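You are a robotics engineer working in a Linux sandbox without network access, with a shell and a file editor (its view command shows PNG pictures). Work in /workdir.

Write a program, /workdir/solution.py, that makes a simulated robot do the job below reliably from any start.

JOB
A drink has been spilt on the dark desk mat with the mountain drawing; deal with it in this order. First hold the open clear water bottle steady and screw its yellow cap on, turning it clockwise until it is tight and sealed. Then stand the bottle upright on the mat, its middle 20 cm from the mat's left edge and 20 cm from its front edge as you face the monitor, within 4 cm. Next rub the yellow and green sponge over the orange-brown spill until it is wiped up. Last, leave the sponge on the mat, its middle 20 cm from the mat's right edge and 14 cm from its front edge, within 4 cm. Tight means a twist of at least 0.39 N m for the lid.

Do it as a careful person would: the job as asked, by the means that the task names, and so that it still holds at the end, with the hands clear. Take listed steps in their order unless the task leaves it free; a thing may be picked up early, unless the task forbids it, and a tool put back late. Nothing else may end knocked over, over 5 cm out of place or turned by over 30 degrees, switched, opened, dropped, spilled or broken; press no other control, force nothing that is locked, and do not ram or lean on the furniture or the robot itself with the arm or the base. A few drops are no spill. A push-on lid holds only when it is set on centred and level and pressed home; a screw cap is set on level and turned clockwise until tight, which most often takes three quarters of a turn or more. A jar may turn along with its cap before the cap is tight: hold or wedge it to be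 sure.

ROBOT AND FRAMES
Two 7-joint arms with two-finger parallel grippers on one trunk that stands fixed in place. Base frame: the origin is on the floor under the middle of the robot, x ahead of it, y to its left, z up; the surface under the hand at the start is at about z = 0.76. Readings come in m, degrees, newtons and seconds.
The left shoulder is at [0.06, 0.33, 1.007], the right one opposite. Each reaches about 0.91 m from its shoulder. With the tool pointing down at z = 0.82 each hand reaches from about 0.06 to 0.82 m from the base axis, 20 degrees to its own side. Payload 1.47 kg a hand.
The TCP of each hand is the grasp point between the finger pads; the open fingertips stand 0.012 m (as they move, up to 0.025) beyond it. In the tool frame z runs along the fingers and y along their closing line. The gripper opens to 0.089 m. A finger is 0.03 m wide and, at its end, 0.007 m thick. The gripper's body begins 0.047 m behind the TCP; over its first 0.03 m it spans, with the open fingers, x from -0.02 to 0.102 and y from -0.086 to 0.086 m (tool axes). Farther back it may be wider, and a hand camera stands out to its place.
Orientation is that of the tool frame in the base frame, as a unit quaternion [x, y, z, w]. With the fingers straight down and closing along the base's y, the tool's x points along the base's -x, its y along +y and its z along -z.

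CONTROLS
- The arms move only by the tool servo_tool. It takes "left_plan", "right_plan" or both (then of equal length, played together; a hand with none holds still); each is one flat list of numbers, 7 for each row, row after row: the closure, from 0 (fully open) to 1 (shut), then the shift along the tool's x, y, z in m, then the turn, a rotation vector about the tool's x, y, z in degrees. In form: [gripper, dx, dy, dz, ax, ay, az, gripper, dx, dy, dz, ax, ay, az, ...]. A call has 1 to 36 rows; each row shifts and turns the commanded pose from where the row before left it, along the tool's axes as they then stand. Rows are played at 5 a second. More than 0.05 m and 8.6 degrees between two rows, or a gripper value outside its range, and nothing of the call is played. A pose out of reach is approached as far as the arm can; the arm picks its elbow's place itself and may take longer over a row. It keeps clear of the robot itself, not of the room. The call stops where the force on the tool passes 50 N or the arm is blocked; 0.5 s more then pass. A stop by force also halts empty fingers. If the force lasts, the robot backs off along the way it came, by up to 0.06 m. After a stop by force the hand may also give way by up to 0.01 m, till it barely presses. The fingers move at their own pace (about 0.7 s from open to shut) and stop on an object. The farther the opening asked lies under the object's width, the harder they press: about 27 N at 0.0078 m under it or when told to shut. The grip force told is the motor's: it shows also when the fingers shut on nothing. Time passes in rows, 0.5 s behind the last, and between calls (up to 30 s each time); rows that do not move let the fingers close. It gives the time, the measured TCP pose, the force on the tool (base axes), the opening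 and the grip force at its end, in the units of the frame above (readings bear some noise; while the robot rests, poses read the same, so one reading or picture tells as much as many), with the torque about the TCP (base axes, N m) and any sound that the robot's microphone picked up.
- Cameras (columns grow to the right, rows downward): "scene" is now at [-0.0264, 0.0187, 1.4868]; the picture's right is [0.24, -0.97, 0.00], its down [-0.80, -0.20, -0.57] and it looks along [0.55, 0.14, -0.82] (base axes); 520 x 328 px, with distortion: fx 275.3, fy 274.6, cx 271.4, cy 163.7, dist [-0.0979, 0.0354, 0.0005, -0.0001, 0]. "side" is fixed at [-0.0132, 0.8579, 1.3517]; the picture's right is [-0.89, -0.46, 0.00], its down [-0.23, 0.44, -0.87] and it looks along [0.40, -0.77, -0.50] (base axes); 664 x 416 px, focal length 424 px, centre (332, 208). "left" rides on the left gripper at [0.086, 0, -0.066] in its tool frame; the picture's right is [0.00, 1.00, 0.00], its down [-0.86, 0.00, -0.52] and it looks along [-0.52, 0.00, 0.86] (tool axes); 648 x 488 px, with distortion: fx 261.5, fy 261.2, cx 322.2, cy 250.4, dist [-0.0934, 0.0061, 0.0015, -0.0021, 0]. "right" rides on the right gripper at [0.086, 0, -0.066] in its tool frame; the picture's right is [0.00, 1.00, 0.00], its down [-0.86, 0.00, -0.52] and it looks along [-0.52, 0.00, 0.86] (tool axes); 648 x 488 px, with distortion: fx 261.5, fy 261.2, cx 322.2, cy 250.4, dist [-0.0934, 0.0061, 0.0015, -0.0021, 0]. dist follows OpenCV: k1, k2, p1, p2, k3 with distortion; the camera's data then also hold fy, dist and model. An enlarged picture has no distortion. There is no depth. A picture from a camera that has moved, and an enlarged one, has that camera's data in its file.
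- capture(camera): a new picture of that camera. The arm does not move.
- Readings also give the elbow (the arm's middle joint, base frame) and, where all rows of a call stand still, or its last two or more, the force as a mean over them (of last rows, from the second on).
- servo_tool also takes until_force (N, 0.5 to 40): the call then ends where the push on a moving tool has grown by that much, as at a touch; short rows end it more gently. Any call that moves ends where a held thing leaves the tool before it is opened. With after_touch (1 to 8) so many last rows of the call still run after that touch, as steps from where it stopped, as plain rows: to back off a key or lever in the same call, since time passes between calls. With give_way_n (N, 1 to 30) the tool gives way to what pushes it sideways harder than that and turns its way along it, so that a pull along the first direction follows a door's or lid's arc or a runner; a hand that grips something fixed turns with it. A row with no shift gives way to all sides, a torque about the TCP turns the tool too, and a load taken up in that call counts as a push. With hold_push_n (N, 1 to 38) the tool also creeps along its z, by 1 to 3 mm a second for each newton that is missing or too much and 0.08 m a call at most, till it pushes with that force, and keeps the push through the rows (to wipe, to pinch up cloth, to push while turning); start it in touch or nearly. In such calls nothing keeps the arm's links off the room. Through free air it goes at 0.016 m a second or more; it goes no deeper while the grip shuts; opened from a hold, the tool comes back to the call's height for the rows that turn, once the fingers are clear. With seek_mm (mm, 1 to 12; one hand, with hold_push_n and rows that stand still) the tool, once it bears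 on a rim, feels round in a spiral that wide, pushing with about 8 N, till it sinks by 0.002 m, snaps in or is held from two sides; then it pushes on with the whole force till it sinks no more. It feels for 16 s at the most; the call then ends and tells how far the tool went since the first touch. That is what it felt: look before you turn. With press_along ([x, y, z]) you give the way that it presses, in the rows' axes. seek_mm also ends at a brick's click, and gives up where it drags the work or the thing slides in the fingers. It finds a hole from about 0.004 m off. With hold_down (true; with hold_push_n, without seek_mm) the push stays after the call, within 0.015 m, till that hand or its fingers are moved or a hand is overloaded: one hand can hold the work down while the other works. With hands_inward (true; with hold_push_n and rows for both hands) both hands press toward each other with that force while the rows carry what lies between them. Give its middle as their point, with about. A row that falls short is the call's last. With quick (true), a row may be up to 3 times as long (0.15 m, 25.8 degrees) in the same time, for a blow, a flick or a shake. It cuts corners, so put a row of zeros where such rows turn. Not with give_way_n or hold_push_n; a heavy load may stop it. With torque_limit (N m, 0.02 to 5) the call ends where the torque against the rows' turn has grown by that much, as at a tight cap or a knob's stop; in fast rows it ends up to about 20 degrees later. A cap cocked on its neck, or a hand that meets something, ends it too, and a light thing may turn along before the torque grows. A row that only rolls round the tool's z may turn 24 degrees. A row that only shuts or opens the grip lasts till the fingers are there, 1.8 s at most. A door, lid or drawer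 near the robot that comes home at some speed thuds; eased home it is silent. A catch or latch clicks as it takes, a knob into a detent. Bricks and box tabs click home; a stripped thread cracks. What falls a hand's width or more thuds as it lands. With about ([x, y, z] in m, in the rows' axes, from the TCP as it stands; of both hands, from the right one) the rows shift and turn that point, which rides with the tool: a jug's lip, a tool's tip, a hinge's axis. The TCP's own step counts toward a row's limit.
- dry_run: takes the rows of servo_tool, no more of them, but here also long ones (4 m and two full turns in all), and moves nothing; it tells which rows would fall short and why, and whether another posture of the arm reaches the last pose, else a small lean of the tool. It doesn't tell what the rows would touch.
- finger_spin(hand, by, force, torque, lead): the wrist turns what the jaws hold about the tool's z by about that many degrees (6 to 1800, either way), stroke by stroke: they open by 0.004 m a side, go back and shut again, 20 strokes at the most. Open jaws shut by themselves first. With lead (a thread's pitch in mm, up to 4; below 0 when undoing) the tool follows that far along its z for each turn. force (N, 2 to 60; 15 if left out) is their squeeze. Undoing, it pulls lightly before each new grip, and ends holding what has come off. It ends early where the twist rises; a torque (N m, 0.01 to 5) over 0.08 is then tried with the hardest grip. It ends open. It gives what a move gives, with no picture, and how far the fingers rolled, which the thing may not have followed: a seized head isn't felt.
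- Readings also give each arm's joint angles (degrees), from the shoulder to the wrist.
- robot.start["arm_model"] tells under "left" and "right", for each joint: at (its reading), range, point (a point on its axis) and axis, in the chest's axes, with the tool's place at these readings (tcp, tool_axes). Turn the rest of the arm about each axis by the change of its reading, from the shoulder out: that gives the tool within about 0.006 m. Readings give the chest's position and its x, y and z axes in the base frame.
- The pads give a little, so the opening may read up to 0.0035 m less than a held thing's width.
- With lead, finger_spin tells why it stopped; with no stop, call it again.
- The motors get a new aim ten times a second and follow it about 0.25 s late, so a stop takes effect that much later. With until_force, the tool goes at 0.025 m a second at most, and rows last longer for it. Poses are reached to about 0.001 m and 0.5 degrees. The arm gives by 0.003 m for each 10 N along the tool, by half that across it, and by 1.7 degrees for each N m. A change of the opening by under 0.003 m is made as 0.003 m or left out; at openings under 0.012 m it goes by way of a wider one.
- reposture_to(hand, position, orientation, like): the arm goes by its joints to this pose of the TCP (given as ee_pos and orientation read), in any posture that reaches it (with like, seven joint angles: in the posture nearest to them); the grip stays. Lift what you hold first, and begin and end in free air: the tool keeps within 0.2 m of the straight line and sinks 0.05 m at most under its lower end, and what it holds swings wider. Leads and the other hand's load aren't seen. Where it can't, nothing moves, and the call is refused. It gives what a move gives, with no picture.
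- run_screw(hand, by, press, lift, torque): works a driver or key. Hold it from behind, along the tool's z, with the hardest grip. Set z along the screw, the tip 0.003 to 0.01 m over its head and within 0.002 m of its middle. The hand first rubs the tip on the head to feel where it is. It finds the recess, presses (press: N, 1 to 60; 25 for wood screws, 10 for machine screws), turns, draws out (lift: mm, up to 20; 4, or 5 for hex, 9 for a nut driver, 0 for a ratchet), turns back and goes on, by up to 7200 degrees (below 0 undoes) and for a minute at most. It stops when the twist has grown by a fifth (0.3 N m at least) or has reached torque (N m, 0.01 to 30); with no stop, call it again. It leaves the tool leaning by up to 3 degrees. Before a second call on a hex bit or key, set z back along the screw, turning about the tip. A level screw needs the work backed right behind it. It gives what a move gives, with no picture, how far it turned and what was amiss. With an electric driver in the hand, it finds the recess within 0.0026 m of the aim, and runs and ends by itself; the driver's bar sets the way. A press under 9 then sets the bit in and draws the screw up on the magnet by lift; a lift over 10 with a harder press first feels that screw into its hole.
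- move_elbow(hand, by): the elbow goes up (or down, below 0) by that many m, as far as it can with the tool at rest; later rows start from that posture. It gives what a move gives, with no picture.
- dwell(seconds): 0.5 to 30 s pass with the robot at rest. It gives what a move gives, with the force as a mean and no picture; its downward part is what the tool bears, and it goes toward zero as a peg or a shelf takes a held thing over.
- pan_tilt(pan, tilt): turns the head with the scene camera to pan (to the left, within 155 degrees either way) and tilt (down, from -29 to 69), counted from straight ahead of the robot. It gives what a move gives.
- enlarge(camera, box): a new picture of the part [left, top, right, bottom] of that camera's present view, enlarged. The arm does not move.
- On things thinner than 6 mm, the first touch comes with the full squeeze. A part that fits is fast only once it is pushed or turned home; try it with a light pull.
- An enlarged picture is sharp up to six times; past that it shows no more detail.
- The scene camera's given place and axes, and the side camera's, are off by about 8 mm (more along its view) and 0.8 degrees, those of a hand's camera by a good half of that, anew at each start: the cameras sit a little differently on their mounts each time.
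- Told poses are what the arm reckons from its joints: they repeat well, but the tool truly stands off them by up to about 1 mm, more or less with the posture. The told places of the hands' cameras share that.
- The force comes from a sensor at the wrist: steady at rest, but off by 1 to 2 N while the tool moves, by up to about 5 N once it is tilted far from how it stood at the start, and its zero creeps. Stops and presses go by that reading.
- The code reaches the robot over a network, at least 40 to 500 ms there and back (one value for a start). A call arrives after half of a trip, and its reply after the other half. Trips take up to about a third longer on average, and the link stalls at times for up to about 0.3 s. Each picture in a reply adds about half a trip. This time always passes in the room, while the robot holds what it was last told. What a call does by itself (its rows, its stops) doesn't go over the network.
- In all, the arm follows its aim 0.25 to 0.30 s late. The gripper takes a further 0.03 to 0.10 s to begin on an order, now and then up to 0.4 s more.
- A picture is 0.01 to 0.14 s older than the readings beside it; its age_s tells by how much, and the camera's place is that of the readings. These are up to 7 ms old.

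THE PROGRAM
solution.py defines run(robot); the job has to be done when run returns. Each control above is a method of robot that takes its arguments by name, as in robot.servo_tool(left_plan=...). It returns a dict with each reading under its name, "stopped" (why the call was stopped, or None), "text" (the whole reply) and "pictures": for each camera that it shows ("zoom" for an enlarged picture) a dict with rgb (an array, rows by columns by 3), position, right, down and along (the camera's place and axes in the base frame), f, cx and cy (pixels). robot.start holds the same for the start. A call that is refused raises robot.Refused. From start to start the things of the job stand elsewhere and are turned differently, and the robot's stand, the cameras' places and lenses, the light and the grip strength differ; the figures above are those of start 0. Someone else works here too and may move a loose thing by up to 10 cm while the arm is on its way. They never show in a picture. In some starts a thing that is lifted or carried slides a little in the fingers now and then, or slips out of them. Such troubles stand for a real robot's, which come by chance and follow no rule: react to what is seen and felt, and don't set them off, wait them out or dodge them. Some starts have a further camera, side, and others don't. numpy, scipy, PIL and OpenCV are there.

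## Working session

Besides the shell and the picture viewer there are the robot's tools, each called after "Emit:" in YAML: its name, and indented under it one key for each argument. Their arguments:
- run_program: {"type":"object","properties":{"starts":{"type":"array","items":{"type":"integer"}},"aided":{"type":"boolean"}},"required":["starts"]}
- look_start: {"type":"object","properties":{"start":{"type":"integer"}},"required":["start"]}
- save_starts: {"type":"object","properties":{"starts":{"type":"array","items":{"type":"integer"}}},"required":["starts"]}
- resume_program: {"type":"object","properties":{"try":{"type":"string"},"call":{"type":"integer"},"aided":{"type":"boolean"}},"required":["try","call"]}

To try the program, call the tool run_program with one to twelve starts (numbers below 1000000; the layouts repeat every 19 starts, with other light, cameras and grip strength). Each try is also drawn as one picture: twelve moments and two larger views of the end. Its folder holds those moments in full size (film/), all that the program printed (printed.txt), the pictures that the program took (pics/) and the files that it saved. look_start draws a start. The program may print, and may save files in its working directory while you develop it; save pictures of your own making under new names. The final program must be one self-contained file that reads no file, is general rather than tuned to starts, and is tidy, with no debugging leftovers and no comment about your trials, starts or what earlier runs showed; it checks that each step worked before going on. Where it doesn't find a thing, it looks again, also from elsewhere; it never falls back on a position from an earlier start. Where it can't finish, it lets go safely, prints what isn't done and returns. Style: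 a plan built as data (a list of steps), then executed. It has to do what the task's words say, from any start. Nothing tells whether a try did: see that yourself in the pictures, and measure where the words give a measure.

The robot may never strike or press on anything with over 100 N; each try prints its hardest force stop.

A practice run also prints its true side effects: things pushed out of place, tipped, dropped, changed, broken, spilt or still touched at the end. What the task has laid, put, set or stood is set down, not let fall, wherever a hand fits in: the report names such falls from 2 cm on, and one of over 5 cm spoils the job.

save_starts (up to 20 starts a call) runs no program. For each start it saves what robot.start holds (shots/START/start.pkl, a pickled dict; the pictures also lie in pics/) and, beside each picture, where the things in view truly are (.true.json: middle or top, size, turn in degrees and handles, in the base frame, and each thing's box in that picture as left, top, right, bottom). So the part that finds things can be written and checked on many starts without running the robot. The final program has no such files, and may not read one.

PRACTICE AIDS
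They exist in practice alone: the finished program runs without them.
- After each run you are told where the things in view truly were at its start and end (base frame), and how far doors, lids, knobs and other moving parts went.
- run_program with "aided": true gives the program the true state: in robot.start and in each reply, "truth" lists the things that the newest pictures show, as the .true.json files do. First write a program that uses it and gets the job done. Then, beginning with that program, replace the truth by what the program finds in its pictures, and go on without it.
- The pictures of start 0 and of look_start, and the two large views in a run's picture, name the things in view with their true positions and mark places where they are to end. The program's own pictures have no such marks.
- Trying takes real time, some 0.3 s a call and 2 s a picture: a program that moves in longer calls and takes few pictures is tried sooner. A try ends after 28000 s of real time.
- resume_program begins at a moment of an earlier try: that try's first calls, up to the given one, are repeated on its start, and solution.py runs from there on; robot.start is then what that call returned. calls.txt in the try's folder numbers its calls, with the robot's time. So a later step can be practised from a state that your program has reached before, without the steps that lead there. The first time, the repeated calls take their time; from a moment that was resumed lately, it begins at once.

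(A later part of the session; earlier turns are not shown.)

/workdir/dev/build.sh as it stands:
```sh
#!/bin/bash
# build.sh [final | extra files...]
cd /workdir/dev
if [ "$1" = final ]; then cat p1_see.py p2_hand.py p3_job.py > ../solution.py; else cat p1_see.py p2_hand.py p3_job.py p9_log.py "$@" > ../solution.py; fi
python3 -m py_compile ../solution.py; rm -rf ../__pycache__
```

View /tmp/v/a.png

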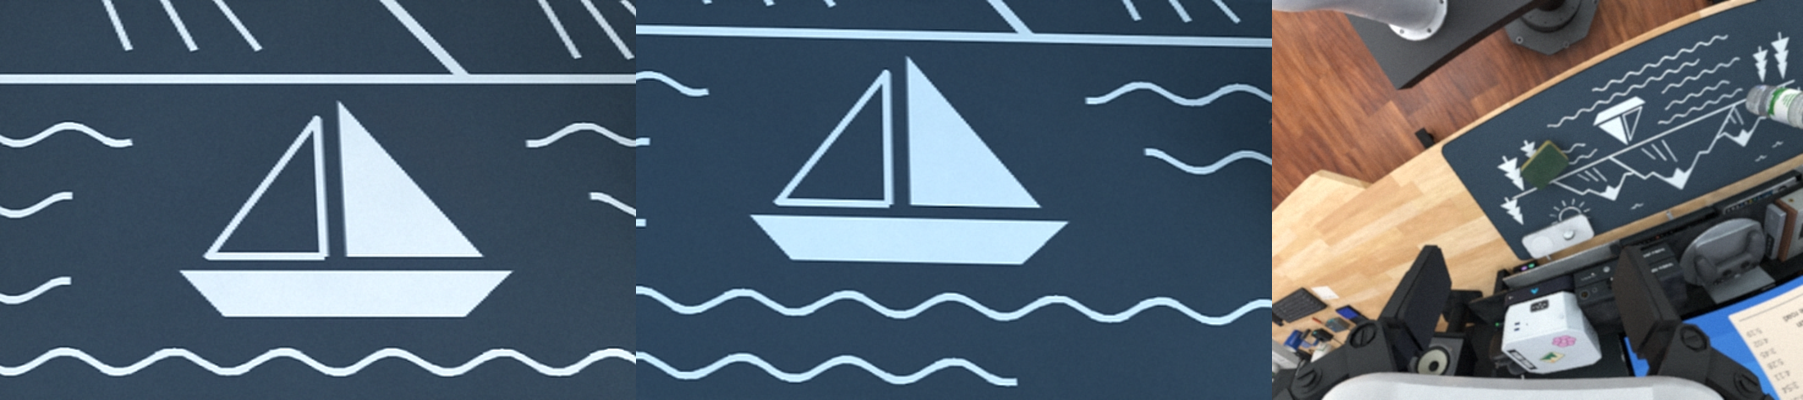

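```bash
cd /workdir; dev/build.sh final; cp solution.py dev/final_v1.py; awk 'length>120{print FNR": "length}' solution.py; grep -n "open(\|log(\|truth\|import " solution.py; grep -n "#" solution.py | grep -v -- "-----"; wc -l solution.py
```

```text
7:from collections import namedtuple
9:import cv2
10:import numpy as np
11:from scipy.ndimage import binary_fill_holes, gaussian_filter1d
12:from scipy.spatial.transform import Rotation
14:# Sizes of the things; heights count from the top of the mat.
17:SHELF_FRONT = 0.175          # the shelf and its knobs begin this far behind the mat's middle
20:RING_HEIGHT = 0.199          # lower rim of the yellow ring under the thread
24:SEAT_HEIGHT = 0.2065         # lower rim of the cap when it rests on the thread
94:# An outline seen from above; yaw is the bearing of its long side.
495:# Where the things are to end, in the mat's frame.
500:HIGH = 0.37                  # a hand at this height is clear of everything on the mat
501:HOVER = 0.06                 # the left hand measures a rim from this far over it
505:HOLD_SHORT = 0.003           # the grasp point stays this short of the bottle's axis
510:CAP_DROP = 0.026             # of the held cap's underside below the grasp point
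511:TIP_REACH = 0.023            # of the fingertips past the grasp point, at that opening
522:# The holding hand and forearm seen from above: (distance behind the bottle, radius).
524:# Corners of the open downward hand with its camera: (along its yaw, to either side).
536:        self.unloaded = 0.0               # upward force reading of the right hand before it took the bottle
537:        self.held_cap = None              # middle of its underside in the left tool's axes, while it is held
540:        self.cap_sunk = 0.0               # how far the cap has run down the thread since it was set on
541:        self.sponge_squeeze = 0.0         # grip force on the sponge when it was taken; 0 while it is not held
1072:                # If one finger has come down on the sponge, aim farther toward that finger from now on.
1213 solution.py
```

Emit:
run_program:
  starts: [200,201,202,203,204,205,206,207,208,209,210,211]

```text
start 200: the program ran to its end; ended at 360 s after 174 calls; force stops 0; side effects: none; picture: runs/019_start200/film.png
truly, at the start (base frame, m): water bottle middle [0.558, 0.117, 0.87], turned 50.0 degrees; desk mat top [0.42, 0.01, 0.763], turned -90.0 degrees; sponge middle [0.554, -0.1, 0.779]; headphone level knob middle [0.634, -0.216, 0.942], turned to 0.0 degrees (shut 0.0, open 270.0); lid middle [0.4, 0.15, 0.77], turned -90.0 degrees; input button middle [0.641, -0.216, 0.898], slid to -0.0 (shut 0.0, open 0.002); desk mat middle [0.46, -0.005, 0.762], turned -90.0 degrees; amplifier volume knob middle [0.641, 0.282, 0.902], turned to 0.0 degrees (shut 0.0, open 270.0); computer power button middle [0.639, -0.335, 0.979], slid to -0.0 (shut 0.0, open 0.002); headphone amplifier middle [0.72, -0.187, 0.94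], turned -90.0 degrees; monitor screen middle [0.739, 0.08, 1.184], turned to -0.0 degrees (shut 0.0, open 14.0); amplifier valve middle [0.72, 0.246, 0.966], turned -90.0 degrees; audio converter middle [0.721, -0.183, 0.897], turned -90.0 degrees; remote control middle [0.678, -0.054, 0.826], turned -90.0 degrees; watch puck middle [0.595, -0.276, 0.793], turned to 0.0 degrees (shut 0.0, open 88.0); organiser tray middle [0.696, -0.046, 0.825], turned -90.0 degrees
truly, at the end (base frame, m): water bottle middle [0.457, 0.245, 0.87], turned 64.0 degrees; desk mat top [0.42, 0.01, 0.763], turned -90.0 degrees; sponge middle [0.399, -0.249, 0.779]; lid middle [0.457, 0.245, 0.973], turned 25.0 degrees; headphone level knob middle [0.634, -0.216, 0.942], turned to 0.0 degrees (shut 0.0, open 270.0); headphone gain switch middle [0.635, -0.187, 0.94], turned to -0.0 degrees (shut 0.0, open 34.0); headphone amplifier power switch middle [0.635, -0.167, 0.94], turned to -0.0 degrees (shut 0.0, open 34.0); input button middle [0.641, -0.216, 0.898], slid to -0.0 (shut 0.0, open 0.002); amplifier volume knob middle [0.641, 0.282, 0.902], turned to 0.0 degrees (shut 0.0, open 270.0); amplifier gain switch middle [0.643, 0.328, 0.899], turned to -0.0 degrees (shut 0.0, open 34.0); amplifier power switch middle [0.643, 0.35, 0.899], turned to -0.0 degrees (shut 0.0, open 34.0); monitor screen middle [0.739, 0.08, 1.184], turned to -0.0 degrees (shut 0.0, open 14.0); amplifier valve middle [0.72, 0.246, 0.966], turned -90.0 degrees; headphone amplifier middle [0.72, -0.187, 0.94], turned -90.0 degrees; watch puck middle [0.595, -0.276, 0.793], turned to 0.0 degrees (shut 0.0, open 88.0); audio converter middle [0.721, -0.183, 0.897], turned -90.0 degrees
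truly, parts that move: headphone level knob turns from 0 (shut) to 270 (open) degrees: 0 at the start, 0 to 0 on the way, 0 at the end; input button slides from 0 (shut) to 2 (open) mm: -0 at the start, -0 to -0 on the way, -0 at the end; amplifier volume knob turns from 0 (shut) to 270 (open) degrees: 0 at the start, 0 to 0 on the way, 0 at the end; computer power button slides from 0 (shut) to 2 (open) mm: -0 at the start, -0 to -0 on the way, -0 at the end; monitor screen turns from 0 (shut) to 14 (open) degrees: -0 at the start, -0 to -0 on the way, -0 at the end; watch puck turns from 0 (shut) to 88 (open) degrees: 0 at the start, 0 to 0 on the way, 0 at the end; amplifier gain switch turns from 0 (shut) to 34 (open) degrees: -0 at the start, -0 to -0 on the way, -0 at the end; amplifier power switch turns from 0 (shut) to 34 (open) degrees: -0 at the start, -0 to -0 on the way, -0 at the end
Done: find the mat and the things on it.
Done: hold the bottle steady.
Done: set the cap on the bottle.
Done: screw the cap tight.
Done: stand the bottle at its place.
Done: wipe up the spill.
Done: leave the sponge at its place.
Done: check that all has stayed in place.

start 201: the program ran to its end; ended at 370 s after 176 calls; force stops 0; side effects: none; picture: runs/019_start201/film.png
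truly, at the start (base frame, m): water bottle middle [0.582, 0.083, 0.87], turned 102.0 degrees; desk mat top [0.47, 0.01, 0.763], turned -90.0 degrees; sponge middle [0.353, -0.23, 0.779]; headphone level knob middle [0.684, -0.216, 0.942], turned to 0.0 degrees (shut 0.0, open 270.0); lid middle [0.45, 0.15, 0.77], turned -90.0 degrees; desk mat middle [0.51, -0.005, 0.762], turned -90.0 degrees; computer power button middle [0.689, -0.335, 0.979], slid to -0.0 (shut 0.0, open 0.002); amplifier volume knob middle [0.691, 0.282, 0.902], turned to 0.0 degrees (shut 0.0, open 270.0); headphone amplifier middle [0.77, -0.187, 0.94], turned -90.0 degrees; amplifier gain switch middle [0.693, 0.328, 0.899], turned to -0.0 degrees (shut 0.0, open 34.0)
truly, at the end (base frame, m): water bottle middle [0.514, 0.246, 0.87], turned 119.0 degrees; desk mat top [0.47, 0.01, 0.763], turned -90.0 degrees; sponge middle [0.451, -0.248, 0.779]; lid middle [0.514, 0.246, 0.973], turned 28.0 degrees; headphone level knob middle [0.684, -0.216, 0.942], turned to 0.0 degrees (shut 0.0, open 270.0); input button middle [0.691, -0.216, 0.898], slid to -0.0 (shut 0.0, open 0.002); amplifier volume knob middle [0.691, 0.282, 0.902], turned to 0.0 degrees (shut 0.0, open 270.0); amplifier gain switch middle [0.693, 0.328, 0.899], turned to -0.0 degrees (shut 0.0, open 34.0); amplifier power switch middle [0.693, 0.35, 0.899], turned to -0.0 degrees (shut 0.0, open 34.0)
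truly, parts that move: headphone level knob turns from 0 (shut) to 270 (open) degrees: 0 at the start, 0 to 0 on the way, 0 at the end; computer power button slides from 0 (shut) to 2 (open) mm: -0 at the start, -0 to -0 on the way, -0 at the end; amplifier volume knob turns from 0 (shut) to 270 (open) degrees: 0 at the start, 0 to 0 on the way, 0 at the end; amplifier gain switch turns from 0 (shut) to 34 (open) degrees: -0 at the start, -0 to -0 on the way, -0 at the end; amplifier power switch turns from 0 (shut) to 34 (open) degrees: -0 at the start, -0 to -0 on the way, -0 at the end; headphone gain switch turns from 0 (shut) to 34 (open) degrees: -0 at the start, -0 to -0 on the way, -0 at the end; input button slides from 0 (shut) to 2 (open) mm: -0 at the start, -0 to -0 on the way, -0 at the end; watch puck turns from 0 (shut) to 88 (open) degrees: 0 at the start, 0 to 0 on the way, 0 at the end
Done: find the mat and the things on it.
Done: hold the bottle steady.
Done: set the cap on the bottle.
Done: screw the cap tight.
Done: stand the bottle at its place.
Done: wipe up the spill.
Done: leave the sponge at its place.
Done: check that all has stayed in place.

start 202: the program ran to its end; ended at 284 s after 153 calls; force stops 0; side effects: none; picture: runs/019_start202/film.png
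truly, at the start (base frame, m): water bottle middle [0.535, 0.076, 0.87], turned -81.0 degrees; desk mat top [0.47, 0.01, 0.763], turned -90.0 degrees; sponge middle [0.368, -0.2, 0.779]; headphone level knob middle [0.684, -0.216, 0.942], turned to 0.0 degrees (shut 0.0, open 270.0); input button middle [0.691, -0.216, 0.898], slid to -0.0 (shut 0.0, open 0.002); computer power button middle [0.689, -0.335, 0.979], slid to -0.0 (shut 0.0, open 0.002); desk mat middle [0.51, -0.005, 0.762], turned -90.0 degrees; monitor screen middle [0.789, 0.08, 1.184], turned to -0.0 degrees (shut 0.0, open 14.0); lid middle [0.45, 0.15, 0.77], turned -90.0 degrees; headphone amplifier middle [0.77, -0.187, 0.94], turned -90.0 degrees
truly, at the end (base frame, m): water bottle middle [0.513, 0.238, 0.87], turned -70.0 degrees; desk mat top [0.47, 0.01, 0.763], turned -90.0 degrees; sponge middle [0.454, -0.261, 0.779]; lid middle [0.513, 0.238, 0.973], turned 21.0 degrees; computer power button middle [0.689, -0.335, 0.979], slid to -0.0 (shut 0.0, open 0.002); headphone level knob middle [0.684, -0.216, 0.942], turned to 0.0 degrees (shut 0.0, open 270.0); headphone gain switch middle [0.685, -0.187, 0.94], turned to -0.0 degrees (shut 0.0, open 34.0); input button middle [0.691, -0.216, 0.898], slid to -0.0 (shut 0.0, open 0.002); amplifier volume knob middle [0.691, 0.282, 0.902], turned to 0.0 degrees (shut 0.0, open 270.0); amplifier gain switch middle [0.693, 0.328, 0.899], turned to -0.0 degrees (shut 0.0, open 34.0); amplifier power switch middle [0.693, 0.35, 0.899], turned to -0.0 degrees (shut 0.0, open 34.0)
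truly, parts that move: headphone level knob turns from 0 (shut) to 270 (open) degrees: 0 at the start, 0 to 0 on the way, 0 at the end; input button slides from 0 (shut) to 2 (open) mm: -0 at the start, -0 to -0 on the way, -0 at the end; computer power button slides from 0 (shut) to 2 (open) mm: -0 at the start, -0 to -0 on the way, -0 at the end; monitor screen turns from 0 (shut) to 14 (open) degrees: -0 at the start, -0 to -0 on the way, -0 at the end; amplifier volume knob turns from 0 (shut) to 270 (open) degrees: 0 at the start, 0 to 0 on the way, 0 at the end; amplifier gain switch turns from 0 (shut) to 34 (open) degrees: -0 at the start, -0 to -0 on the way, -0 at the end; amplifier power switch turns from 0 (shut) to 34 (open) degrees: -0 at the start, -0 to -0 on the way, -0 at the end; headphone gain switch turns from 0 (shut) to 34 (open) degrees: -0 at the start, -0 to -0 on the way, -0 at the end
Done: find the mat and the things on it.
Done: hold the bottle steady.
Done: set the cap on the bottle.
Done: screw the cap tight.
Done: stand the bottle at its place.
Done: wipe up the spill.
Done: leave the sponge at its place.
Done: check that all has stayed in place.

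start 203: the program ran to its end; ended at 317 s after 153 calls; force stops 0; side effects: none; picture: runs/019_start203/film.png
truly, at the start (base frame, m): water bottle middle [0.439, 0.059, 0.87], turned 65.0 degrees; desk mat top [0.42, 0.01, 0.763], turned -90.0 degrees; sponge middle [0.411, -0.287, 0.779]; headphone level knob middle [0.634, -0.216, 0.942], turned to 0.0 degrees (shut 0.0, open 270.0); computer power button middle [0.639, -0.335, 0.979], slid to -0.0 (shut 0.0, open 0.002); monitor screen middle [0.739, 0.08, 1.184], turned to -0.0 degrees (shut 0.0, open 14.0); lid middle [0.4, 0.15, 0.77], turned -90.0 degrees; amplifier volume knob middle [0.641, 0.282, 0.902], turned to 0.0 degrees (shut 0.0, open 270.0); headphone amplifier middle [0.72, -0.187, 0.94], turned -90.0 degrees; desk mat middle [0.46, -0.005, 0.762], turned -90.0 degrees; amplifier valve middle [0.72, 0.246, 0.966], turned -90.0 degrees; watch puck middle [0.595, -0.276, 0.793], turned to 0.0 degrees (shut 0.0, open 88.0); audio converter middle [0.721, -0.183, 0.897], turned -90.0 degrees; portable drive middle [0.732, 0.178, 0.895], turned -90.0 degrees
truly, at the end (base frame, m): water bottle middle [0.463, 0.246, 0.87], turned 74.0 degrees; desk mat top [0.42, 0.01, 0.763], turned -90.0 degrees; sponge middle [0.41, -0.249, 0.779]; lid middle [0.463, 0.246, 0.973], turned 14.0 degrees; headphone level knob middle [0.634, -0.216, 0.942], turned to 0.0 degrees (shut 0.0, open 270.0); headphone gain switch middle [0.635, -0.187, 0.94], turned to -0.0 degrees (shut 0.0, open 34.0); headphone amplifier power switch middle [0.635, -0.167, 0.94], turned to -0.0 degrees (shut 0.0, open 34.0); amplifier volume knob middle [0.641, 0.282, 0.902], turned to 0.0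 degrees (shut 0.0, open 270.0); input button middle [0.641, -0.216, 0.898], slid to -0.0 (shut 0.0, open 0.002); amplifier gain switch middle [0.643, 0.328, 0.899], turned to -0.0 degrees (shut 0.0, open 34.0); amplifier power switch middle [0.643, 0.35, 0.899], turned to -0.0 degrees (shut 0.0, open 34.0); monitor screen middle [0.739, 0.08, 1.184], turned to -0.0 degrees (shut 0.0, open 14.0); amplifier valve middle [0.72, 0.246, 0.966], turned -90.0 degrees; headphone amplifier middle [0.72, -0.187, 0.94], turned -90.0 degrees; watch puck middle [0.595, -0.276, 0.793], turned to 0.0 degrees (shut 0.0, open 88.0); audio converter middle [0.721, -0.183, 0.897], turned -90.0 degrees
truly, parts that move: headphone level knob turns from 0 (shut) to 270 (open) degrees: 0 at the start, 0 to 0 on the way, 0 at the end; computer power button slides from 0 (shut) to 2 (open) mm: -0 at the start, -0 to -0 on the way, -0 at the end; monitor screen turns from 0 (shut) to 14 (open) degrees: -0 at the start, -0 to -0 on the way, -0 at the end; amplifier volume knob turns from 0 (shut) to 270 (open) degrees: 0 at the start, 0 to 0 on the way, 0 at the end; watch puck turns from 0 (shut) to 88 (open) degrees: 0 at the start, 0 to 0 on the way, 0 at the end; amplifier gain switch turns from 0 (shut) to 34 (open) degrees: -0 at the start, -0 to -0 on the way, -0 at the end; amplifier power switch turns from 0 (shut) to 34 (open) degrees: -0 at the start, -0 to -0 on the way, -0 at the end; headphone gain switch turns from 0 (shut) to 34 (open) degrees: -0 at the start, -0 to -0 on the way, -0 at the end
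Done: find the mat and the things on it.
Done: hold the bottle steady.
Done: set the cap on the bottle.
Done: screw the cap tight.
Done: stand the bottle at its place.
Done: wipe up the spill.
Done: leave the sponge at its place.
Done: check that all has stayed in place.

start 204: the program ran to its end; ended at 286 s after 153 calls; force stops 0; side effects: none; picture: runs/019_start204/film.png
truly, at the start (base frame, m): water bottle middle [0.456, 0.03, 0.87], turned -30.0 degrees; desk mat top [0.37, -0.04, 0.763], turned -90.0 degrees; sponge middle [0.364, -0.313, 0.779]; monitor screen middle [0.689, 0.03, 1.184], turned to -0.0 degrees (shut 0.0, open 14.0); amplifier volume knob middle [0.591, 0.232, 0.902], turned to 0.0 degrees (shut 0.0, open 270.0); amplifier valve middle [0.67, 0.196, 0.966], turned -90.0 degrees; lid middle [0.35, 0.1, 0.77], turned -90.0 degrees; headphone level knob middle [0.584, -0.266, 0.942], turned to 0.0 degrees (shut 0.0, open 270.0); computer power button middle [0.589, -0.385, 0.979], slid to -0.0 (shut 0.0, open 0.002); portable drive middle [0.682, 0.128, 0.895], turned -90.0 degrees; remote control middle [0.628, 0.144, 0.826], turned -90.0 degrees; monitor turntable middle [0.747, 0.022, 1.011], turned to 0.0 degrees (shut 0.0, open 6.0); input button middle [0.591, -0.266, 0.898], slid to -0.0 (shut 0.0, open 0.002); desk mat middle [0.41, -0.055, 0.762], turned -90.0 degrees; monitor power button middle [0.691, -0.296, 1.046], slid to -0.0 (shut 0.0, open 0.002); game controller middle [0.695, 0.008, 0.918], turned -84.0 degrees
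truly, at the end (base frame, m): water bottle middle [0.416, 0.195, 0.87], turned -17.0 degrees; desk mat top [0.37, -0.04, 0.763], turned -90.0 degrees; sponge middle [0.34, -0.307, 0.779]; lid middle [0.416, 0.195, 0.973], turned 29.0 degrees; headphone level knob middle [0.584, -0.266, 0.942], turned to 0.0 degrees (shut 0.0, open 270.0); headphone gain switch middle [0.585, -0.237, 0.94], turned to -0.0 degrees (shut 0.0, open 34.0); headphone amplifier power switch middle [0.585, -0.217, 0.94], turned to -0.0 degrees (shut 0.0, open 34.0); computer power button middle [0.589, -0.385, 0.979], slid to -0.0 (shut 0.0, open 0.002); amplifier volume knob middle [0.591, 0.232, 0.902], turned to 0.0 degrees (shut 0.0, open 270.0); input button middle [0.591, -0.266, 0.898], slid to -0.0 (shut 0.0, open 0.002); amplifier gain switch middle [0.593, 0.278, 0.899], turned to -0.0 degrees (shut 0.0, open 34.0); monitor power button middle [0.691, -0.296, 1.046], slid to -0.0 (shut 0.0, open 0.002); amplifier power switch middle [0.593, 0.3, 0.899], turned to -0.0 degrees (shut 0.0, open 34.0); amplifier valve middle [0.67, 0.196, 0.966], turned -90.0 degrees; headphone amplifier middle [0.67, -0.237, 0.94], turned -90.0 degrees; monitor screen middle [0.689, 0.03, 1.184], turned to -0.0 degrees (shut 0.0, open 14.0)
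truly, parts that move: monitor screen turns from 0 (shut) to 14 (open) degrees: -0 at the start, -0 to -0 on the way, -0 at the end; amplifier volume knob turns from 0 (shut) to 270 (open) degrees: 0 at the start, 0 to 0 on the way, 0 at the end; headphone level knob turns from 0 (shut) to 270 (open) degrees: 0 at the start, 0 to 0 on the way, 0 at the end; computer power button slides from 0 (shut) to 2 (open) mm: -0 at the start, -0 to -0 on the way, -0 at the end; monitor turntable turns from 0 (shut) to 6 (open) degrees: 0 at the start, 0 to 0 on the way, 0 at the end; input button slides from 0 (shut) to 2 (open) mm: -0 at the start, -0 to -0 on the way, -0 at the end; monitor power button slides from 0 (shut) to 2 (open) mm: -0 at the start, -0 to -0 on the way, -0 at the end; watch puck turns from 0 (shut) to 88 (open) degrees: 0 at the start, 0 to 0 on the way, 0 at the end
Done: find the mat and the things on it.
Done: hold the bottle steady.
Done: set the cap on the bottle.
Done: screw the cap tight.
Done: stand the bottle at its place.
Done: wipe up the spill.
Done: leave the sponge at its place.
Done: check that all has stayed in place.

start 205: the program ran to its end; ended at 279 s after 154 calls; force stops 0; side effects: none; picture: runs/019_start205/film.png
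truly, at the start (base frame, m): water bottle middle [0.305, 0.114, 0.87], turned -172.0 degrees; desk mat top [0.37, 0.06, 0.763], turned -90.0 degrees; sponge middle [0.477, -0.086, 0.779]; headphone level knob middle [0.584, -0.166, 0.942], turned to 0.0 degrees (shut 0.0, open 270.0); monitor screen middle [0.689, 0.13, 1.184], turned to -0.0 degrees (shut 0.0, open 14.0); headphone amplifier middle [0.67, -0.137, 0.94], turned -90.0 degrees; amplifier volume knob middle [0.591, 0.332, 0.902], turned to 0.0 degrees (shut 0.0, open 270.0); lid middle [0.35, 0.2, 0.77], turned -90.0 degrees; amplifier valve middle [0.67, 0.296, 0.966], turned -90.0 degrees; audio converter middle [0.671, -0.133, 0.897], turned -90.0 degrees
truly, at the end (base frame, m): water bottle middle [0.412, 0.293, 0.87], turned -171.0 degrees; desk mat top [0.37, 0.06, 0.763], turned -90.0 degrees; sponge middle [0.346, -0.203, 0.779]; lid middle [0.412, 0.293, 0.973], turned 11.0 degrees; computer power button middle [0.589, -0.285, 0.979], slid to -0.0 (shut 0.0, open 0.002); headphone level knob middle [0.584, -0.166, 0.942], turned to 0.0 degrees (shut 0.0, open 270.0); headphone gain switch middle [0.585, -0.137, 0.94], turned to -0.0 degrees (shut 0.0, open 34.0); headphone amplifier power switch middle [0.585, -0.117, 0.94], turned to -0.0 degrees (shut 0.0, open 34.0); monitor screen middle [0.689, 0.13, 1.184], turned to -0.0 degrees (shut 0.0, open 14.0); input button middle [0.591, -0.166, 0.898], slid to -0.0 (shut 0.0, open 0.002); amplifier volume knob middle [0.591, 0.332, 0.902], turned to 0.0 degrees (shut 0.0, open 270.0); amplifier valve middle [0.67, 0.296, 0.966], turned -90.0 degrees; headphone amplifier middle [0.67, -0.137, 0.94], turned -90.0 degrees; mini computer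 middle [0.686, -0.347, 0.961], turned -91.0 degrees; watch puck middle [0.545, -0.226, 0.793], turned to 0.0 degrees (shut 0.0, open 88.0); portable drive middle [0.682, 0.228, 0.895], turned -90.0 degrees
truly, parts that move: headphone level knob turns from 0 (shut) to 270 (open) degrees: 0 at the start, 0 to 0 on the way, 0 at the end; monitor screen turns from 0 (shut) to 14 (open) degrees: -0 at the start, -0 to -0 on the way, -0 at the end; amplifier volume knob turns from 0 (shut) to 270 (open) degrees: 0 at the start, 0 to 0 on the way, 0 at the end; monitor turntable turns from 0 (shut) to 6 (open) degrees: 0 at the start, 0 to 0 on the way, 0 at the end; watch puck turns from 0 (shut) to 88 (open) degrees: 0 at the start, 0 to 0 on the way, 0 at the end; computer power button slides from 0 (shut) to 2 (open) mm: -0 at the start, -0 to -0 on the way, -0 at the end; headphone gain switch turns from 0 (shut) to 34 (open) degrees: -0 at the start, -0 to -0 on the way, -0 at the end; headphone amplifier power switch turns from 0 (shut) to 34 (open) degrees: -0 at the start, -0 to -0 on the way, -0 at the end
Done: find the mat and the things on it.
Done: hold the bottle steady.
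Done: set the cap on the bottle.
Done: screw the cap tight.
Done: stand the bottle at its place.
Done: wipe up the spill.
Done: leave the sponge at its place.
Done: check that all has stayed in place.

start 206: the program ran to its end; ended at 250 s after 139 calls; force stops 0; side effects: none; picture: runs/019_start206/film.png
truly, at the start (base frame, m): water bottle middle [0.499, 0.054, 0.87], turned -71.0 degrees; desk mat top [0.37, 0.01, 0.763], turned -90.0 degrees; sponge middle [0.378, -0.181, 0.779]; headphone level knob middle [0.584, -0.216, 0.942], turned to 0.0 degrees (shut 0.0, open 270.0); computer power button middle [0.589, -0.335, 0.979], slid to -0.0 (shut 0.0, open 0.002); monitor screen middle [0.689, 0.08, 1.184], turned to -0.0 degrees (shut 0.0, open 14.0); monitor power button middle [0.691, -0.246, 1.046], slid to -0.0 (shut 0.0, open 0.002); headphone amplifier middle [0.67, -0.187, 0.94], turned -90.0 degrees; amplifier volume knob middle [0.591, 0.282, 0.902], turned to 0.0 degrees (shut 0.0, open 270.0); amplifier valve middle [0.67, 0.246, 0.966], turned -90.0 degrees; audio converter middle [0.671, -0.183, 0.897], turned -90.0 degrees; watch puck middle [0.545, -0.276, 0.793], turned to 0.0 degrees (shut 0.0, open 88.0); lid middle [0.35, 0.15, 0.77], turned -90.0 degrees; desk mat middle [0.41, -0.005, 0.762], turned -90.0 degrees; monitor turntable middle [0.747, 0.072, 1.011], turned to 0.0 degrees (shut 0.0, open 6.0); portable drive middle [0.682, 0.178, 0.895], turned -90.0 degrees
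truly, at the end (base frame, m): water bottle middle [0.413, 0.246, 0.87], turned -53.0 degrees; desk mat top [0.37, 0.01, 0.763], turned -90.0 degrees; sponge middle [0.34, -0.25, 0.779]; lid middle [0.413, 0.246, 0.973], turned 27.0 degrees; headphone level knob middle [0.584, -0.216, 0.942], turned to 0.0 degrees (shut 0.0, open 270.0); headphone gain switch middle [0.585, -0.187, 0.94], turned to -0.0 degrees (shut 0.0, open 34.0); headphone amplifier power switch middle [0.585, -0.167, 0.94], turned to -0.0 degrees (shut 0.0, open 34.0); amplifier volume knob middle [0.591, 0.282, 0.902], turned to 0.0 degrees (shut 0.0, open 270.0); monitor power button middle [0.691, -0.246, 1.046], slid to -0.0 (shut 0.0, open 0.002); input button middle [0.591, -0.216, 0.898], slid to -0.0 (shut 0.0, open 0.002); monitor screen middle [0.689, 0.08, 1.184], turned to -0.0 degrees (shut 0.0, open 14.0); amplifier gain switch middle [0.593, 0.328, 0.899], turned to -0.0 degrees (shut 0.0, open 34.0); amplifier valve middle [0.67, 0.246, 0.966], turned -90.0 degrees; headphone amplifier middle [0.67, -0.187, 0.94], turned -90.0 degrees; audio converter middle [0.671, -0.183, 0.897], turned -90.0 degrees; valve amplifier middle [0.677, 0.308, 0.906], turned -90.0 degrees
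truly, parts that move: headphone level knob turns from 0 (shut) to 270 (open) degrees: 0 at the start, 0 to 0 on the way, 0 at the end; computer power button slides from 0 (shut) to 2 (open) mm: -0 at the start, -0 to -0 on the way, -0 at the end; monitor screen turns from 0 (shut) to 14 (open) degrees: -0 at the start, -0 to -0 on the way, -0 at the end; monitor power button slides from 0 (shut) to 2 (open) mm: -0 at the start, -0 to -0 on the way, -0 at the end; amplifier volume knob turns from 0 (shut) to 270 (open) degrees: 0 at the start, 0 to 0 on the way, 0 at the end; watch puck turns from 0 (shut) to 88 (open) degrees: 0 at the start, 0 to 0 on the way, 0 at the end; monitor turntable turns from 0 (shut) to 6 (open) degrees: 0 at the start, 0 to 0 on the way, 0 at the end; headphone gain switch turns from 0 (shut) to 34 (open) degrees: -0 at the start, -0 to -0 on the way, -0 at the end
Done: find the mat and the things on it.
Done: hold the bottle steady.
Done: set the cap on the bottle.
Done: screw the cap tight.
Done: stand the bottle at its place.
Done: wipe up the spill.
Done: leave the sponge at its place.
Done: check that all has stayed in place.

start 207: the program ran to its end; ended at 248 s after 140 calls; force stops 0; side effects: none; picture: runs/019_start207/film.png
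truly, at the start (base frame, m): water bottle middle [0.465, 0.046, 0.87], turned 87.0 degrees; desk mat top [0.37, 0.01, 0.763], turned -90.0 degrees; sponge middle [0.294, -0.25, 0.779]; headphone level knob middle [0.584, -0.216, 0.942], turned to 0.0 degrees (shut 0.0, open 270.0); computer power button middle [0.589, -0.335, 0.979], slid to -0.0 (shut 0.0, open 0.002); monitor screen middle [0.689, 0.08, 1.184], turned to -0.0 degrees (shut 0.0, open 14.0); monitor power button middle [0.691, -0.246, 1.046], slid to -0.0 (shut 0.0, open 0.002); headphone amplifier middle [0.67, -0.187, 0.94], turned -90.0 degrees; amplifier volume knob middle [0.591, 0.282, 0.902], turned to 0.0 degrees (shut 0.0, open 270.0); audio converter middle [0.671, -0.183, 0.897], turned -90.0 degrees; amplifier valve middle [0.67, 0.246, 0.966], turned -90.0 degrees; desk mat middle [0.41, -0.005, 0.762], turned -90.0 degrees; lid middle [0.35, 0.15, 0.77], turned -90.0 degrees; watch puck middle [0.545, -0.276, 0.793], turned to 0.0 degrees (shut 0.0, open 88.0); remote control middle [0.628, -0.054, 0.826], turned -90.0 degrees; monitor turntable middle [0.747, 0.072, 1.011], turned to 0.0 degrees (shut 0.0, open 6.0)
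truly, at the end (base frame, m): water bottle middle [0.408, 0.244, 0.87], turned 100.0 degrees; desk mat top [0.37, 0.01, 0.763], turned -90.0 degrees; sponge middle [0.348, -0.254, 0.779]; lid middle [0.408, 0.244, 0.973], turned 19.0 degrees; computer power button middle [0.589, -0.335, 0.979], slid to -0.0 (shut 0.0, open 0.002); headphone level knob middle [0.584, -0.216, 0.942], turned to 0.0 degrees (shut 0.0, open 270.0); headphone gain switch middle [0.585, -0.187, 0.94], turned to -0.0 degrees (shut 0.0, open 34.0); headphone amplifier power switch middle [0.585, -0.167, 0.94], turned to -0.0 degrees (shut 0.0, open 34.0); input button middle [0.591, -0.216, 0.898], slid to -0.0 (shut 0.0, open 0.002); amplifier volume knob middle [0.591, 0.282, 0.902], turned to 0.0 degrees (shut 0.0, open 270.0); monitor power button middle [0.691, -0.246, 1.046], slid to -0.0 (shut 0.0, open 0.002); monitor screen middle [0.689, 0.08, 1.184], turned to -0.0 degrees (shut 0.0, open 14.0); amplifier valve middle [0.67, 0.246, 0.966], turned -90.0 degrees; headphone amplifier middle [0.67, -0.187, 0.94], turned -90.0 degrees; audio converter middle [0.671, -0.183, 0.897], turned -90.0 degrees; watch puck middle [0.545, -0.276, 0.793], turned to 0.0 degrees (shut 0.0, open 88.0)
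truly, parts that move: headphone level knob turns from 0 (shut) to 270 (open) degrees: 0 at the start, 0 to 0 on the way, 0 at the end; computer power button slides from 0 (shut) to 2 (open) mm: -0 at the start, -0 to -0 on the way, -0 at the end; monitor screen turns from 0 (shut) to 14 (open) degrees: -0 at the start, -0 to -0 on the way, -0 at the end; monitor power button slides from 0 (shut) to 2 (open) mm: -0 at the start, -0 to -0 on the way, -0 at the end; amplifier volume knob turns from 0 (shut) to 270 (open) degrees: 0 at the start, 0 to 0 on the way, 0 at the end; watch puck turns from 0 (shut) to 88 (open) degrees: 0 at the start, 0 to 0 on the way, 0 at the end; monitor turntable turns from 0 (shut) to 6 (open) degrees: 0 at the start, 0 to 0 on the way, 0 at the end; headphone gain switch turns from 0 (shut) to 34 (open) degrees: -0 at the start, -0 to -0 on the way, -0 at the end
Done: find the mat and the things on it.
Done: hold the bottle steady.
Done: set the cap on the bottle.
Done: screw the cap tight.
Done: stand the bottle at its place.
Done: wipe up the spill.
Done: leave the sponge at its place.
Done: check that all has stayed in place.

start 208: the program ran to its end; ended at 284 s after 156 calls; force stops 0; side effects: none; picture: runs/019_start208/film.png
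truly, at the start (base frame, m): water bottle middle [0.47, 0.158, 0.87], turned -6.0 degrees; desk mat top [0.42, 0.01, 0.763], turned -90.0 degrees; sponge middle [0.435, -0.185, 0.779]; lid middle [0.4, 0.15, 0.77], turned -90.0 degrees; headphone level knob middle [0.634, -0.216, 0.942], turned to 0.0 degrees (shut 0.0, open 270.0); amplifier volume knob middle [0.641, 0.282, 0.902], turned to 0.0 degrees (shut 0.0, open 270.0); monitor screen middle [0.739, 0.08, 1.184], turned to -0.0 degrees (shut 0.0, open 14.0); computer power button middle [0.639, -0.335, 0.979], slid to -0.0 (shut 0.0, open 0.002); input button middle [0.641, -0.216, 0.898], slid to -0.0 (shut 0.0, open 0.002); desk mat middle [0.46, -0.005, 0.762], turned -90.0 degrees; amplifier valve middle [0.72, 0.246, 0.966], turned -90.0 degrees; headphone amplifier middle [0.72, -0.187, 0.94], turned -90.0 degrees; remote control middle [0.678, 0.194, 0.826], turned -90.0 degrees; portable drive middle [0.732, 0.178, 0.895], turned -90.0 degrees; audio converter middle [0.721, -0.183, 0.897], turned -90.0 degrees; organiser tray middle [0.697, 0.194, 0.825], turned -90.0 degrees
truly, at the end (base frame, m): water bottle middle [0.461, 0.253, 0.87], turned 1.0 degrees; desk mat top [0.42, 0.01, 0.763], turned -90.0 degrees; sponge middle [0.405, -0.247, 0.779]; lid middle [0.461, 0.253, 0.973], turned 24.0 degrees; headphone level knob middle [0.634, -0.216, 0.942], turned to 0.0 degrees (shut 0.0, open 270.0); headphone gain switch middle [0.635, -0.187, 0.94], turned to -0.0 degrees (shut 0.0, open 34.0); headphone amplifier power switch middle [0.635, -0.167, 0.94], turned to -0.0 degrees (shut 0.0, open 34.0); amplifier volume knob middle [0.641, 0.282, 0.902], turned to 0.0 degrees (shut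 0.0, open 270.0); input button middle [0.641, -0.216, 0.898], slid to -0.0 (shut 0.0, open 0.002); amplifier gain switch middle [0.643, 0.328, 0.899], turned to -0.0 degrees (shut 0.0, open 34.0); amplifier power switch middle [0.643, 0.35, 0.899], turned to -0.0 degrees (shut 0.0, open 34.0); monitor screen middle [0.739, 0.08, 1.184], turned to -0.0 degrees (shut 0.0, open 14.0); amplifier valve middle [0.72, 0.246, 0.966], turned -90.0 degrees; headphone amplifier middle [0.72, -0.187, 0.94], turned -90.0 degrees; watch puck middle [0.595, -0.276, 0.793], turned to 0.0 degrees (shut 0.0, open 88.0); audio converter middle [0.721, -0.183, 0.897], turned -90.0 degrees
truly, parts that move: headphone level knob turns from 0 (shut) to 270 (open) degrees: 0 at the start, 0 to 0 on the way, 0 at the end; amplifier volume knob turns from 0 (shut) to 270 (open) degrees: 0 at the start, 0 to 0 on the way, 0 at the end; monitor screen turns from 0 (shut) to 14 (open) degrees: -0 at the start, -0 to -0 on the way, -0 at the end; computer power button slides from 0 (shut) to 2 (open) mm: -0 at the start, -0 to -0 on the way, -0 at the end; input button slides from 0 (shut) to 2 (open) mm: -0 at the start, -0 to -0 on the way, -0 at the end; watch puck turns from 0 (shut) to 88 (open) degrees: 0 at the start, 0 to 0 on the way, 0 at the end; amplifier gain switch turns from 0 (shut) to 34 (open) degrees: -0 at the start, -0 to -0 on the way, -0 at the end; amplifier power switch turns from 0 (shut) to 34 (open) degrees: -0 at the start, -0 to -0 on the way, -0 at the end
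Done: find the mat and the things on it.
Done: hold the bottle steady.
Done: set the cap on the bottle.
Done: screw the cap tight.
Done: stand the bottle at its place.
Done: wipe up the spill.
Done: leave the sponge at its place.
Done: check that all has stayed in place.

start 209: the program ran to its end; ended at 318 s after 154 calls; force stops 0; side effects: none; picture: runs/019_start209/film.png
truly, at the start (base frame, m): water bottle middle [0.504, 0.156, 0.87], turned -102.0 degrees; desk mat top [0.37, 0.06, 0.763], turned -90.0 degrees; sponge middle [0.493, 0.006, 0.779]; headphone level knob middle [0.584, -0.166, 0.942], turned to 0.0 degrees (shut 0.0, open 270.0); computer power button middle [0.589, -0.285, 0.979], slid to -0.0 (shut 0.0, open 0.002); input button middle [0.592, -0.166, 0.898], slid to -0.0 (shut 0.0, open 0.002); amplifier volume knob middle [0.591, 0.332, 0.902], turned to 0.0 degrees (shut 0.0, open 270.0); headphone amplifier middle [0.67, -0.136, 0.94], turned -90.0 degrees; amplifier valve middle [0.67, 0.296, 0.966], turned -90.0 degrees; lid middle [0.35, 0.2, 0.77], turned -90.0 degrees; monitor screen middle [0.689, 0.13, 1.184], turned to -0.0 degrees (shut 0.0, open 14.0); audio converter middle [0.671, -0.133, 0.897], turned -90.0 degrees; valve amplifier middle [0.677, 0.358, 0.906], turned -90.0 degrees; desk mat middle [0.411, 0.046, 0.762], turned -90.0 degrees; watch puck middle [0.545, -0.226, 0.793], turned to 0.0 degrees (shut 0.0, open 88.0); portable drive middle [0.682, 0.228, 0.895], turned -90.0 degrees
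truly, at the end (base frame, m): water bottle middle [0.415, 0.29, 0.87], turned -84.0 degrees; desk mat top [0.37, 0.06, 0.763], turned -90.0 degrees; sponge middle [0.365, -0.211, 0.779]; lid middle [0.415, 0.29, 0.973], turned 32.0 degrees; headphone level knob middle [0.584, -0.166, 0.942], turned to 0.0 degrees (shut 0.0, open 270.0); headphone gain switch middle [0.585, -0.137, 0.94], turned to -0.0 degrees (shut 0.0, open 34.0); headphone amplifier power switch middle [0.585, -0.117, 0.94], turned to -0.0 degrees (shut 0.0, open 34.0); monitor screen middle [0.689, 0.13, 1.184], turned to -0.0 degrees (shut 0.0, open 14.0); input button middle [0.592, -0.166, 0.898], slid to -0.0 (shut 0.0, open 0.002); amplifier volume knob middle [0.591, 0.332, 0.902], turned to 0.0 degrees (shut 0.0, open 270.0); amplifier valve middle [0.67, 0.296, 0.966], turned -90.0 degrees; headphone amplifier middle [0.67, -0.136, 0.94], turned -90.0 degrees; mini computer middle [0.686, -0.347, 0.961], turned -91.0 degrees; watch puck middle [0.545, -0.226, 0.793], turned to 0.0 degrees (shut 0.0, open 88.0); portable drive middle [0.682, 0.228, 0.895], turned -90.0 degrees; audio converter middle [0.671, -0.133, 0.897], turned -90.0 degrees
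truly, parts that move: headphone level knob turns from 0 (shut) to 270 (open) degrees: 0 at the start, 0 to 0 on the way, 0 at the end; computer power button slides from 0 (shut) to 2 (open) mm: -0 at the start, -0 to -0 on the way, -0 at the end; input button slides from 0 (shut) to 2 (open) mm: -0 at the start, -0 to -0 on the way, -0 at the end; amplifier volume knob turns from 0 (shut) to 270 (open) degrees: 0 at the start, 0 to 0 on the way, 0 at the end; monitor screen turns from 0 (shut) to 14 (open) degrees: -0 at the start, -0 to -0 on the way, -0 at the end; watch puck turns from 0 (shut) to 88 (open) degrees: 0 at the start, 0 to 0 on the way, 0 at the end; lens cover turns from 0 (shut) to 150 (open) degrees: -0 at the start, -0 to -0 on the way, -0 at the end; headphone gain switch turns from 0 (shut) to 34 (open) degrees: -0 at the start, -0 to -0 on the way, -0 at the end
Done: find the mat and the things on it.
Done: hold the bottle steady.
Done: set the cap on the bottle.
Done: screw the cap tight.
Done: stand the bottle at its place.
Done: wipe up the spill.
Done: leave the sponge at its place.
Done: check that all has stayed in place.

start 210: the program ran to its end; ended at 333 s after 152 calls; force stops 0; side effects: none; picture: runs/019_start210/film.png
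truly, at the start (base frame, m): water bottle middle [0.508, 0.071, 0.87], turned 53.0 degrees; desk mat top [0.37, -0.04, 0.763], turned -90.0 degrees; sponge middle [0.348, -0.234, 0.779]; headphone level knob middle [0.584, -0.266, 0.942], turned to 0.0 degrees (shut 0.0, open 270.0); monitor screen middle [0.689, 0.03, 1.184], turned to -0.0 degrees (shut 0.0, open 14.0); amplifier volume knob middle [0.591, 0.232, 0.902], turned to 0.0 degrees (shut 0.0, open 270.0); amplifier valve middle [0.67, 0.196, 0.966], turned -90.0 degrees; computer power button middle [0.589, -0.385, 0.979], slid to -0.0 (shut 0.0, open 0.002); monitor power button middle [0.691, -0.296, 1.046], slid to -0.0 (shut 0.0, open 0.002); lid middle [0.35, 0.1, 0.77], turned -90.0 degrees; headphone amplifier middle [0.67, -0.237, 0.94], turned -90.0 degrees; portable drive middle [0.682, 0.128, 0.895], turned -90.0 degrees; valve amplifier middle [0.677, 0.258, 0.906], turned -90.0 degrees; remote control middle [0.628, 0.144, 0.826], turned -90.0 degrees; monitor turntable middle [0.747, 0.022, 1.011], turned to 0.0 degrees (shut 0.0, open 6.0); audio converter middle [0.671, -0.233, 0.897], turned -90.0 degrees
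truly, at the end (base frame, m): water bottle middle [0.418, 0.193, 0.87], turned 66.0 degrees; desk mat top [0.37, -0.04, 0.763], turned -90.0 degrees; sponge middle [0.356, -0.298, 0.779]; lid middle [0.418, 0.193, 0.973], turned 31.0 degrees; headphone level knob middle [0.584, -0.266, 0.942], turned to 0.0 degrees (shut 0.0, open 270.0); headphone gain switch middle [0.585, -0.237, 0.94], turned to -0.0 degrees (shut 0.0, open 34.0); headphone amplifier power switch middle [0.585, -0.217, 0.94], turned to -0.0 degrees (shut 0.0, open 34.0); amplifier volume knob middle [0.591, 0.232, 0.902], turned to 0.0 degrees (shut 0.0, open 270.0); input button middle [0.591, -0.266, 0.898], slid to -0.0 (shut 0.0, open 0.002); amplifier gain switch middle [0.593, 0.278, 0.899], turned to -0.0 degrees (shut 0.0, open 34.0); monitor power button middle [0.691, -0.296, 1.046], slid to -0.0 (shut 0.0, open 0.002); amplifier power switch middle [0.593, 0.3, 0.899], turned to -0.0 degrees (shut 0.0, open 34.0); amplifier valve middle [0.67, 0.196, 0.966], turned -90.0 degrees; headphone amplifier middle [0.67, -0.237, 0.94], turned -90.0 degrees; monitor screen middle [0.689, 0.03, 1.184], turned to -0.0 degrees (shut 0.0, open 14.0); audio converter middle [0.671, -0.233, 0.897], turned -90.0 degrees
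truly, parts that move: headphone level knob turns from 0 (shut) to 270 (open) degrees: 0 at the start, 0 to 0 on the way, 0 at the end; monitor screen turns from 0 (shut) to 14 (open) degrees: -0 at the start, -0 to -0 on the way, -0 at the end; amplifier volume knob turns from 0 (shut) to 270 (open) degrees: 0 at the start, 0 to 0 on the way, 0 at the end; computer power button slides from 0 (shut) to 2 (open) mm: -0 at the start, -0 to -0 on the way, -0 at the end; monitor power button slides from 0 (shut) to 2 (open) mm: -0 at the start, -0 to -0 on the way, -0 at the end; monitor turntable turns from 0 (shut) to 6 (open) degrees: 0 at the start, 0 to 0 on the way, 0 at the end; watch puck turns from 0 (shut) to 88 (open) degrees: 0 at the start, 0 to 0 on the way, 0 at the end; amplifier gain switch turns from 0 (shut) to 34 (open) degrees: -0 at the start, -0 to -0 on the way, -0 at the end
Done: find the mat and the things on it.
Done: hold the bottle steady.
Done: set the cap on the bottle.
Done: screw the cap tight.
Done: stand the bottle at its place.
Done: wipe up the spill.
Done: leave the sponge at its place.
Done: check that all has stayed in place.

start 211: the program ran to its end; ended at 312 s after 181 calls; force stops 0; side effects: none; picture: runs/019_start211/film.png
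truly, at the start (base frame, m): water bottle middle [0.405, 0.116, 0.87], turned -141.0 degrees; desk mat top [0.47, 0.06, 0.763], turned -90.0 degrees; sponge middle [0.598, -0.075, 0.779]; lid middle [0.45, 0.2, 0.77], turned -90.0 degrees; headphone level knob middle [0.684, -0.166, 0.942], turned to 0.0 degrees (shut 0.0, open 270.0); computer power button middle [0.689, -0.285, 0.979], slid to -0.0 (shut 0.0, open 0.002)
truly, at the end (base frame, m): water bottle middle [0.512, 0.293, 0.87], turned -146.0 degrees; desk mat top [0.47, 0.06, 0.763], turned -90.0 degrees; sponge middle [0.445, -0.201, 0.779]; lid middle [0.512, 0.293, 0.973], turned 14.0 degrees; headphone level knob middle [0.684, -0.166, 0.942], turned to 0.0 degrees (shut 0.0, open 270.0); input button middle [0.691, -0.166, 0.898], slid to -0.0 (shut 0.0, open 0.002); amplifier volume knob middle [0.691, 0.332, 0.902], turned to 0.0 degrees (shut 0.0, open 270.0); monitor screen middle [0.789, 0.13, 1.184], turned to -0.0 degrees (shut 0.0, open 14.0)
truly, parts that move: headphone level knob turns from 0 (shut) to 270 (open) degrees: 0 at the start, 0 to 0 on the way, 0 at the end; computer power button slides from 0 (shut) to 2 (open) mm: -0 at the start, -0 to -0 on the way, -0 at the end; amplifier volume knob turns from 0 (shut) to 270 (open) degrees: 0 at the start, 0 to 0 on the way, 0 at the end; monitor screen turns from 0 (shut) to 14 (open) degrees: -0 at the start, -0 to -0 on the way, -0 at the end; amplifier gain switch turns from 0 (shut) to 34 (open) degrees: -0 at the start, -0 to -0 on the way, -0 at the end; input button slides from 0 (shut) to 2 (open) mm: -0 at the start, -0 to -0 on the way, -0 at the end; watch puck turns from 0 (shut) to 88 (open) degrees: 0 at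 the start, 0 to 0 on the way, 0 at the end; monitor turntable turns from 0 (shut) to 6 (open) degrees: 0 at the start, 0 to 0 on the way, 0 at the end
Done: find the mat and the things on it.
Done: hold the bottle steady.
Done: set the cap on the bottle.
Done: screw the cap tight.
Done: stand the bottle at its place.
Done: wipe up the spill.
Done: leave the sponge at its place.
Done: check that all has stayed in place.
```

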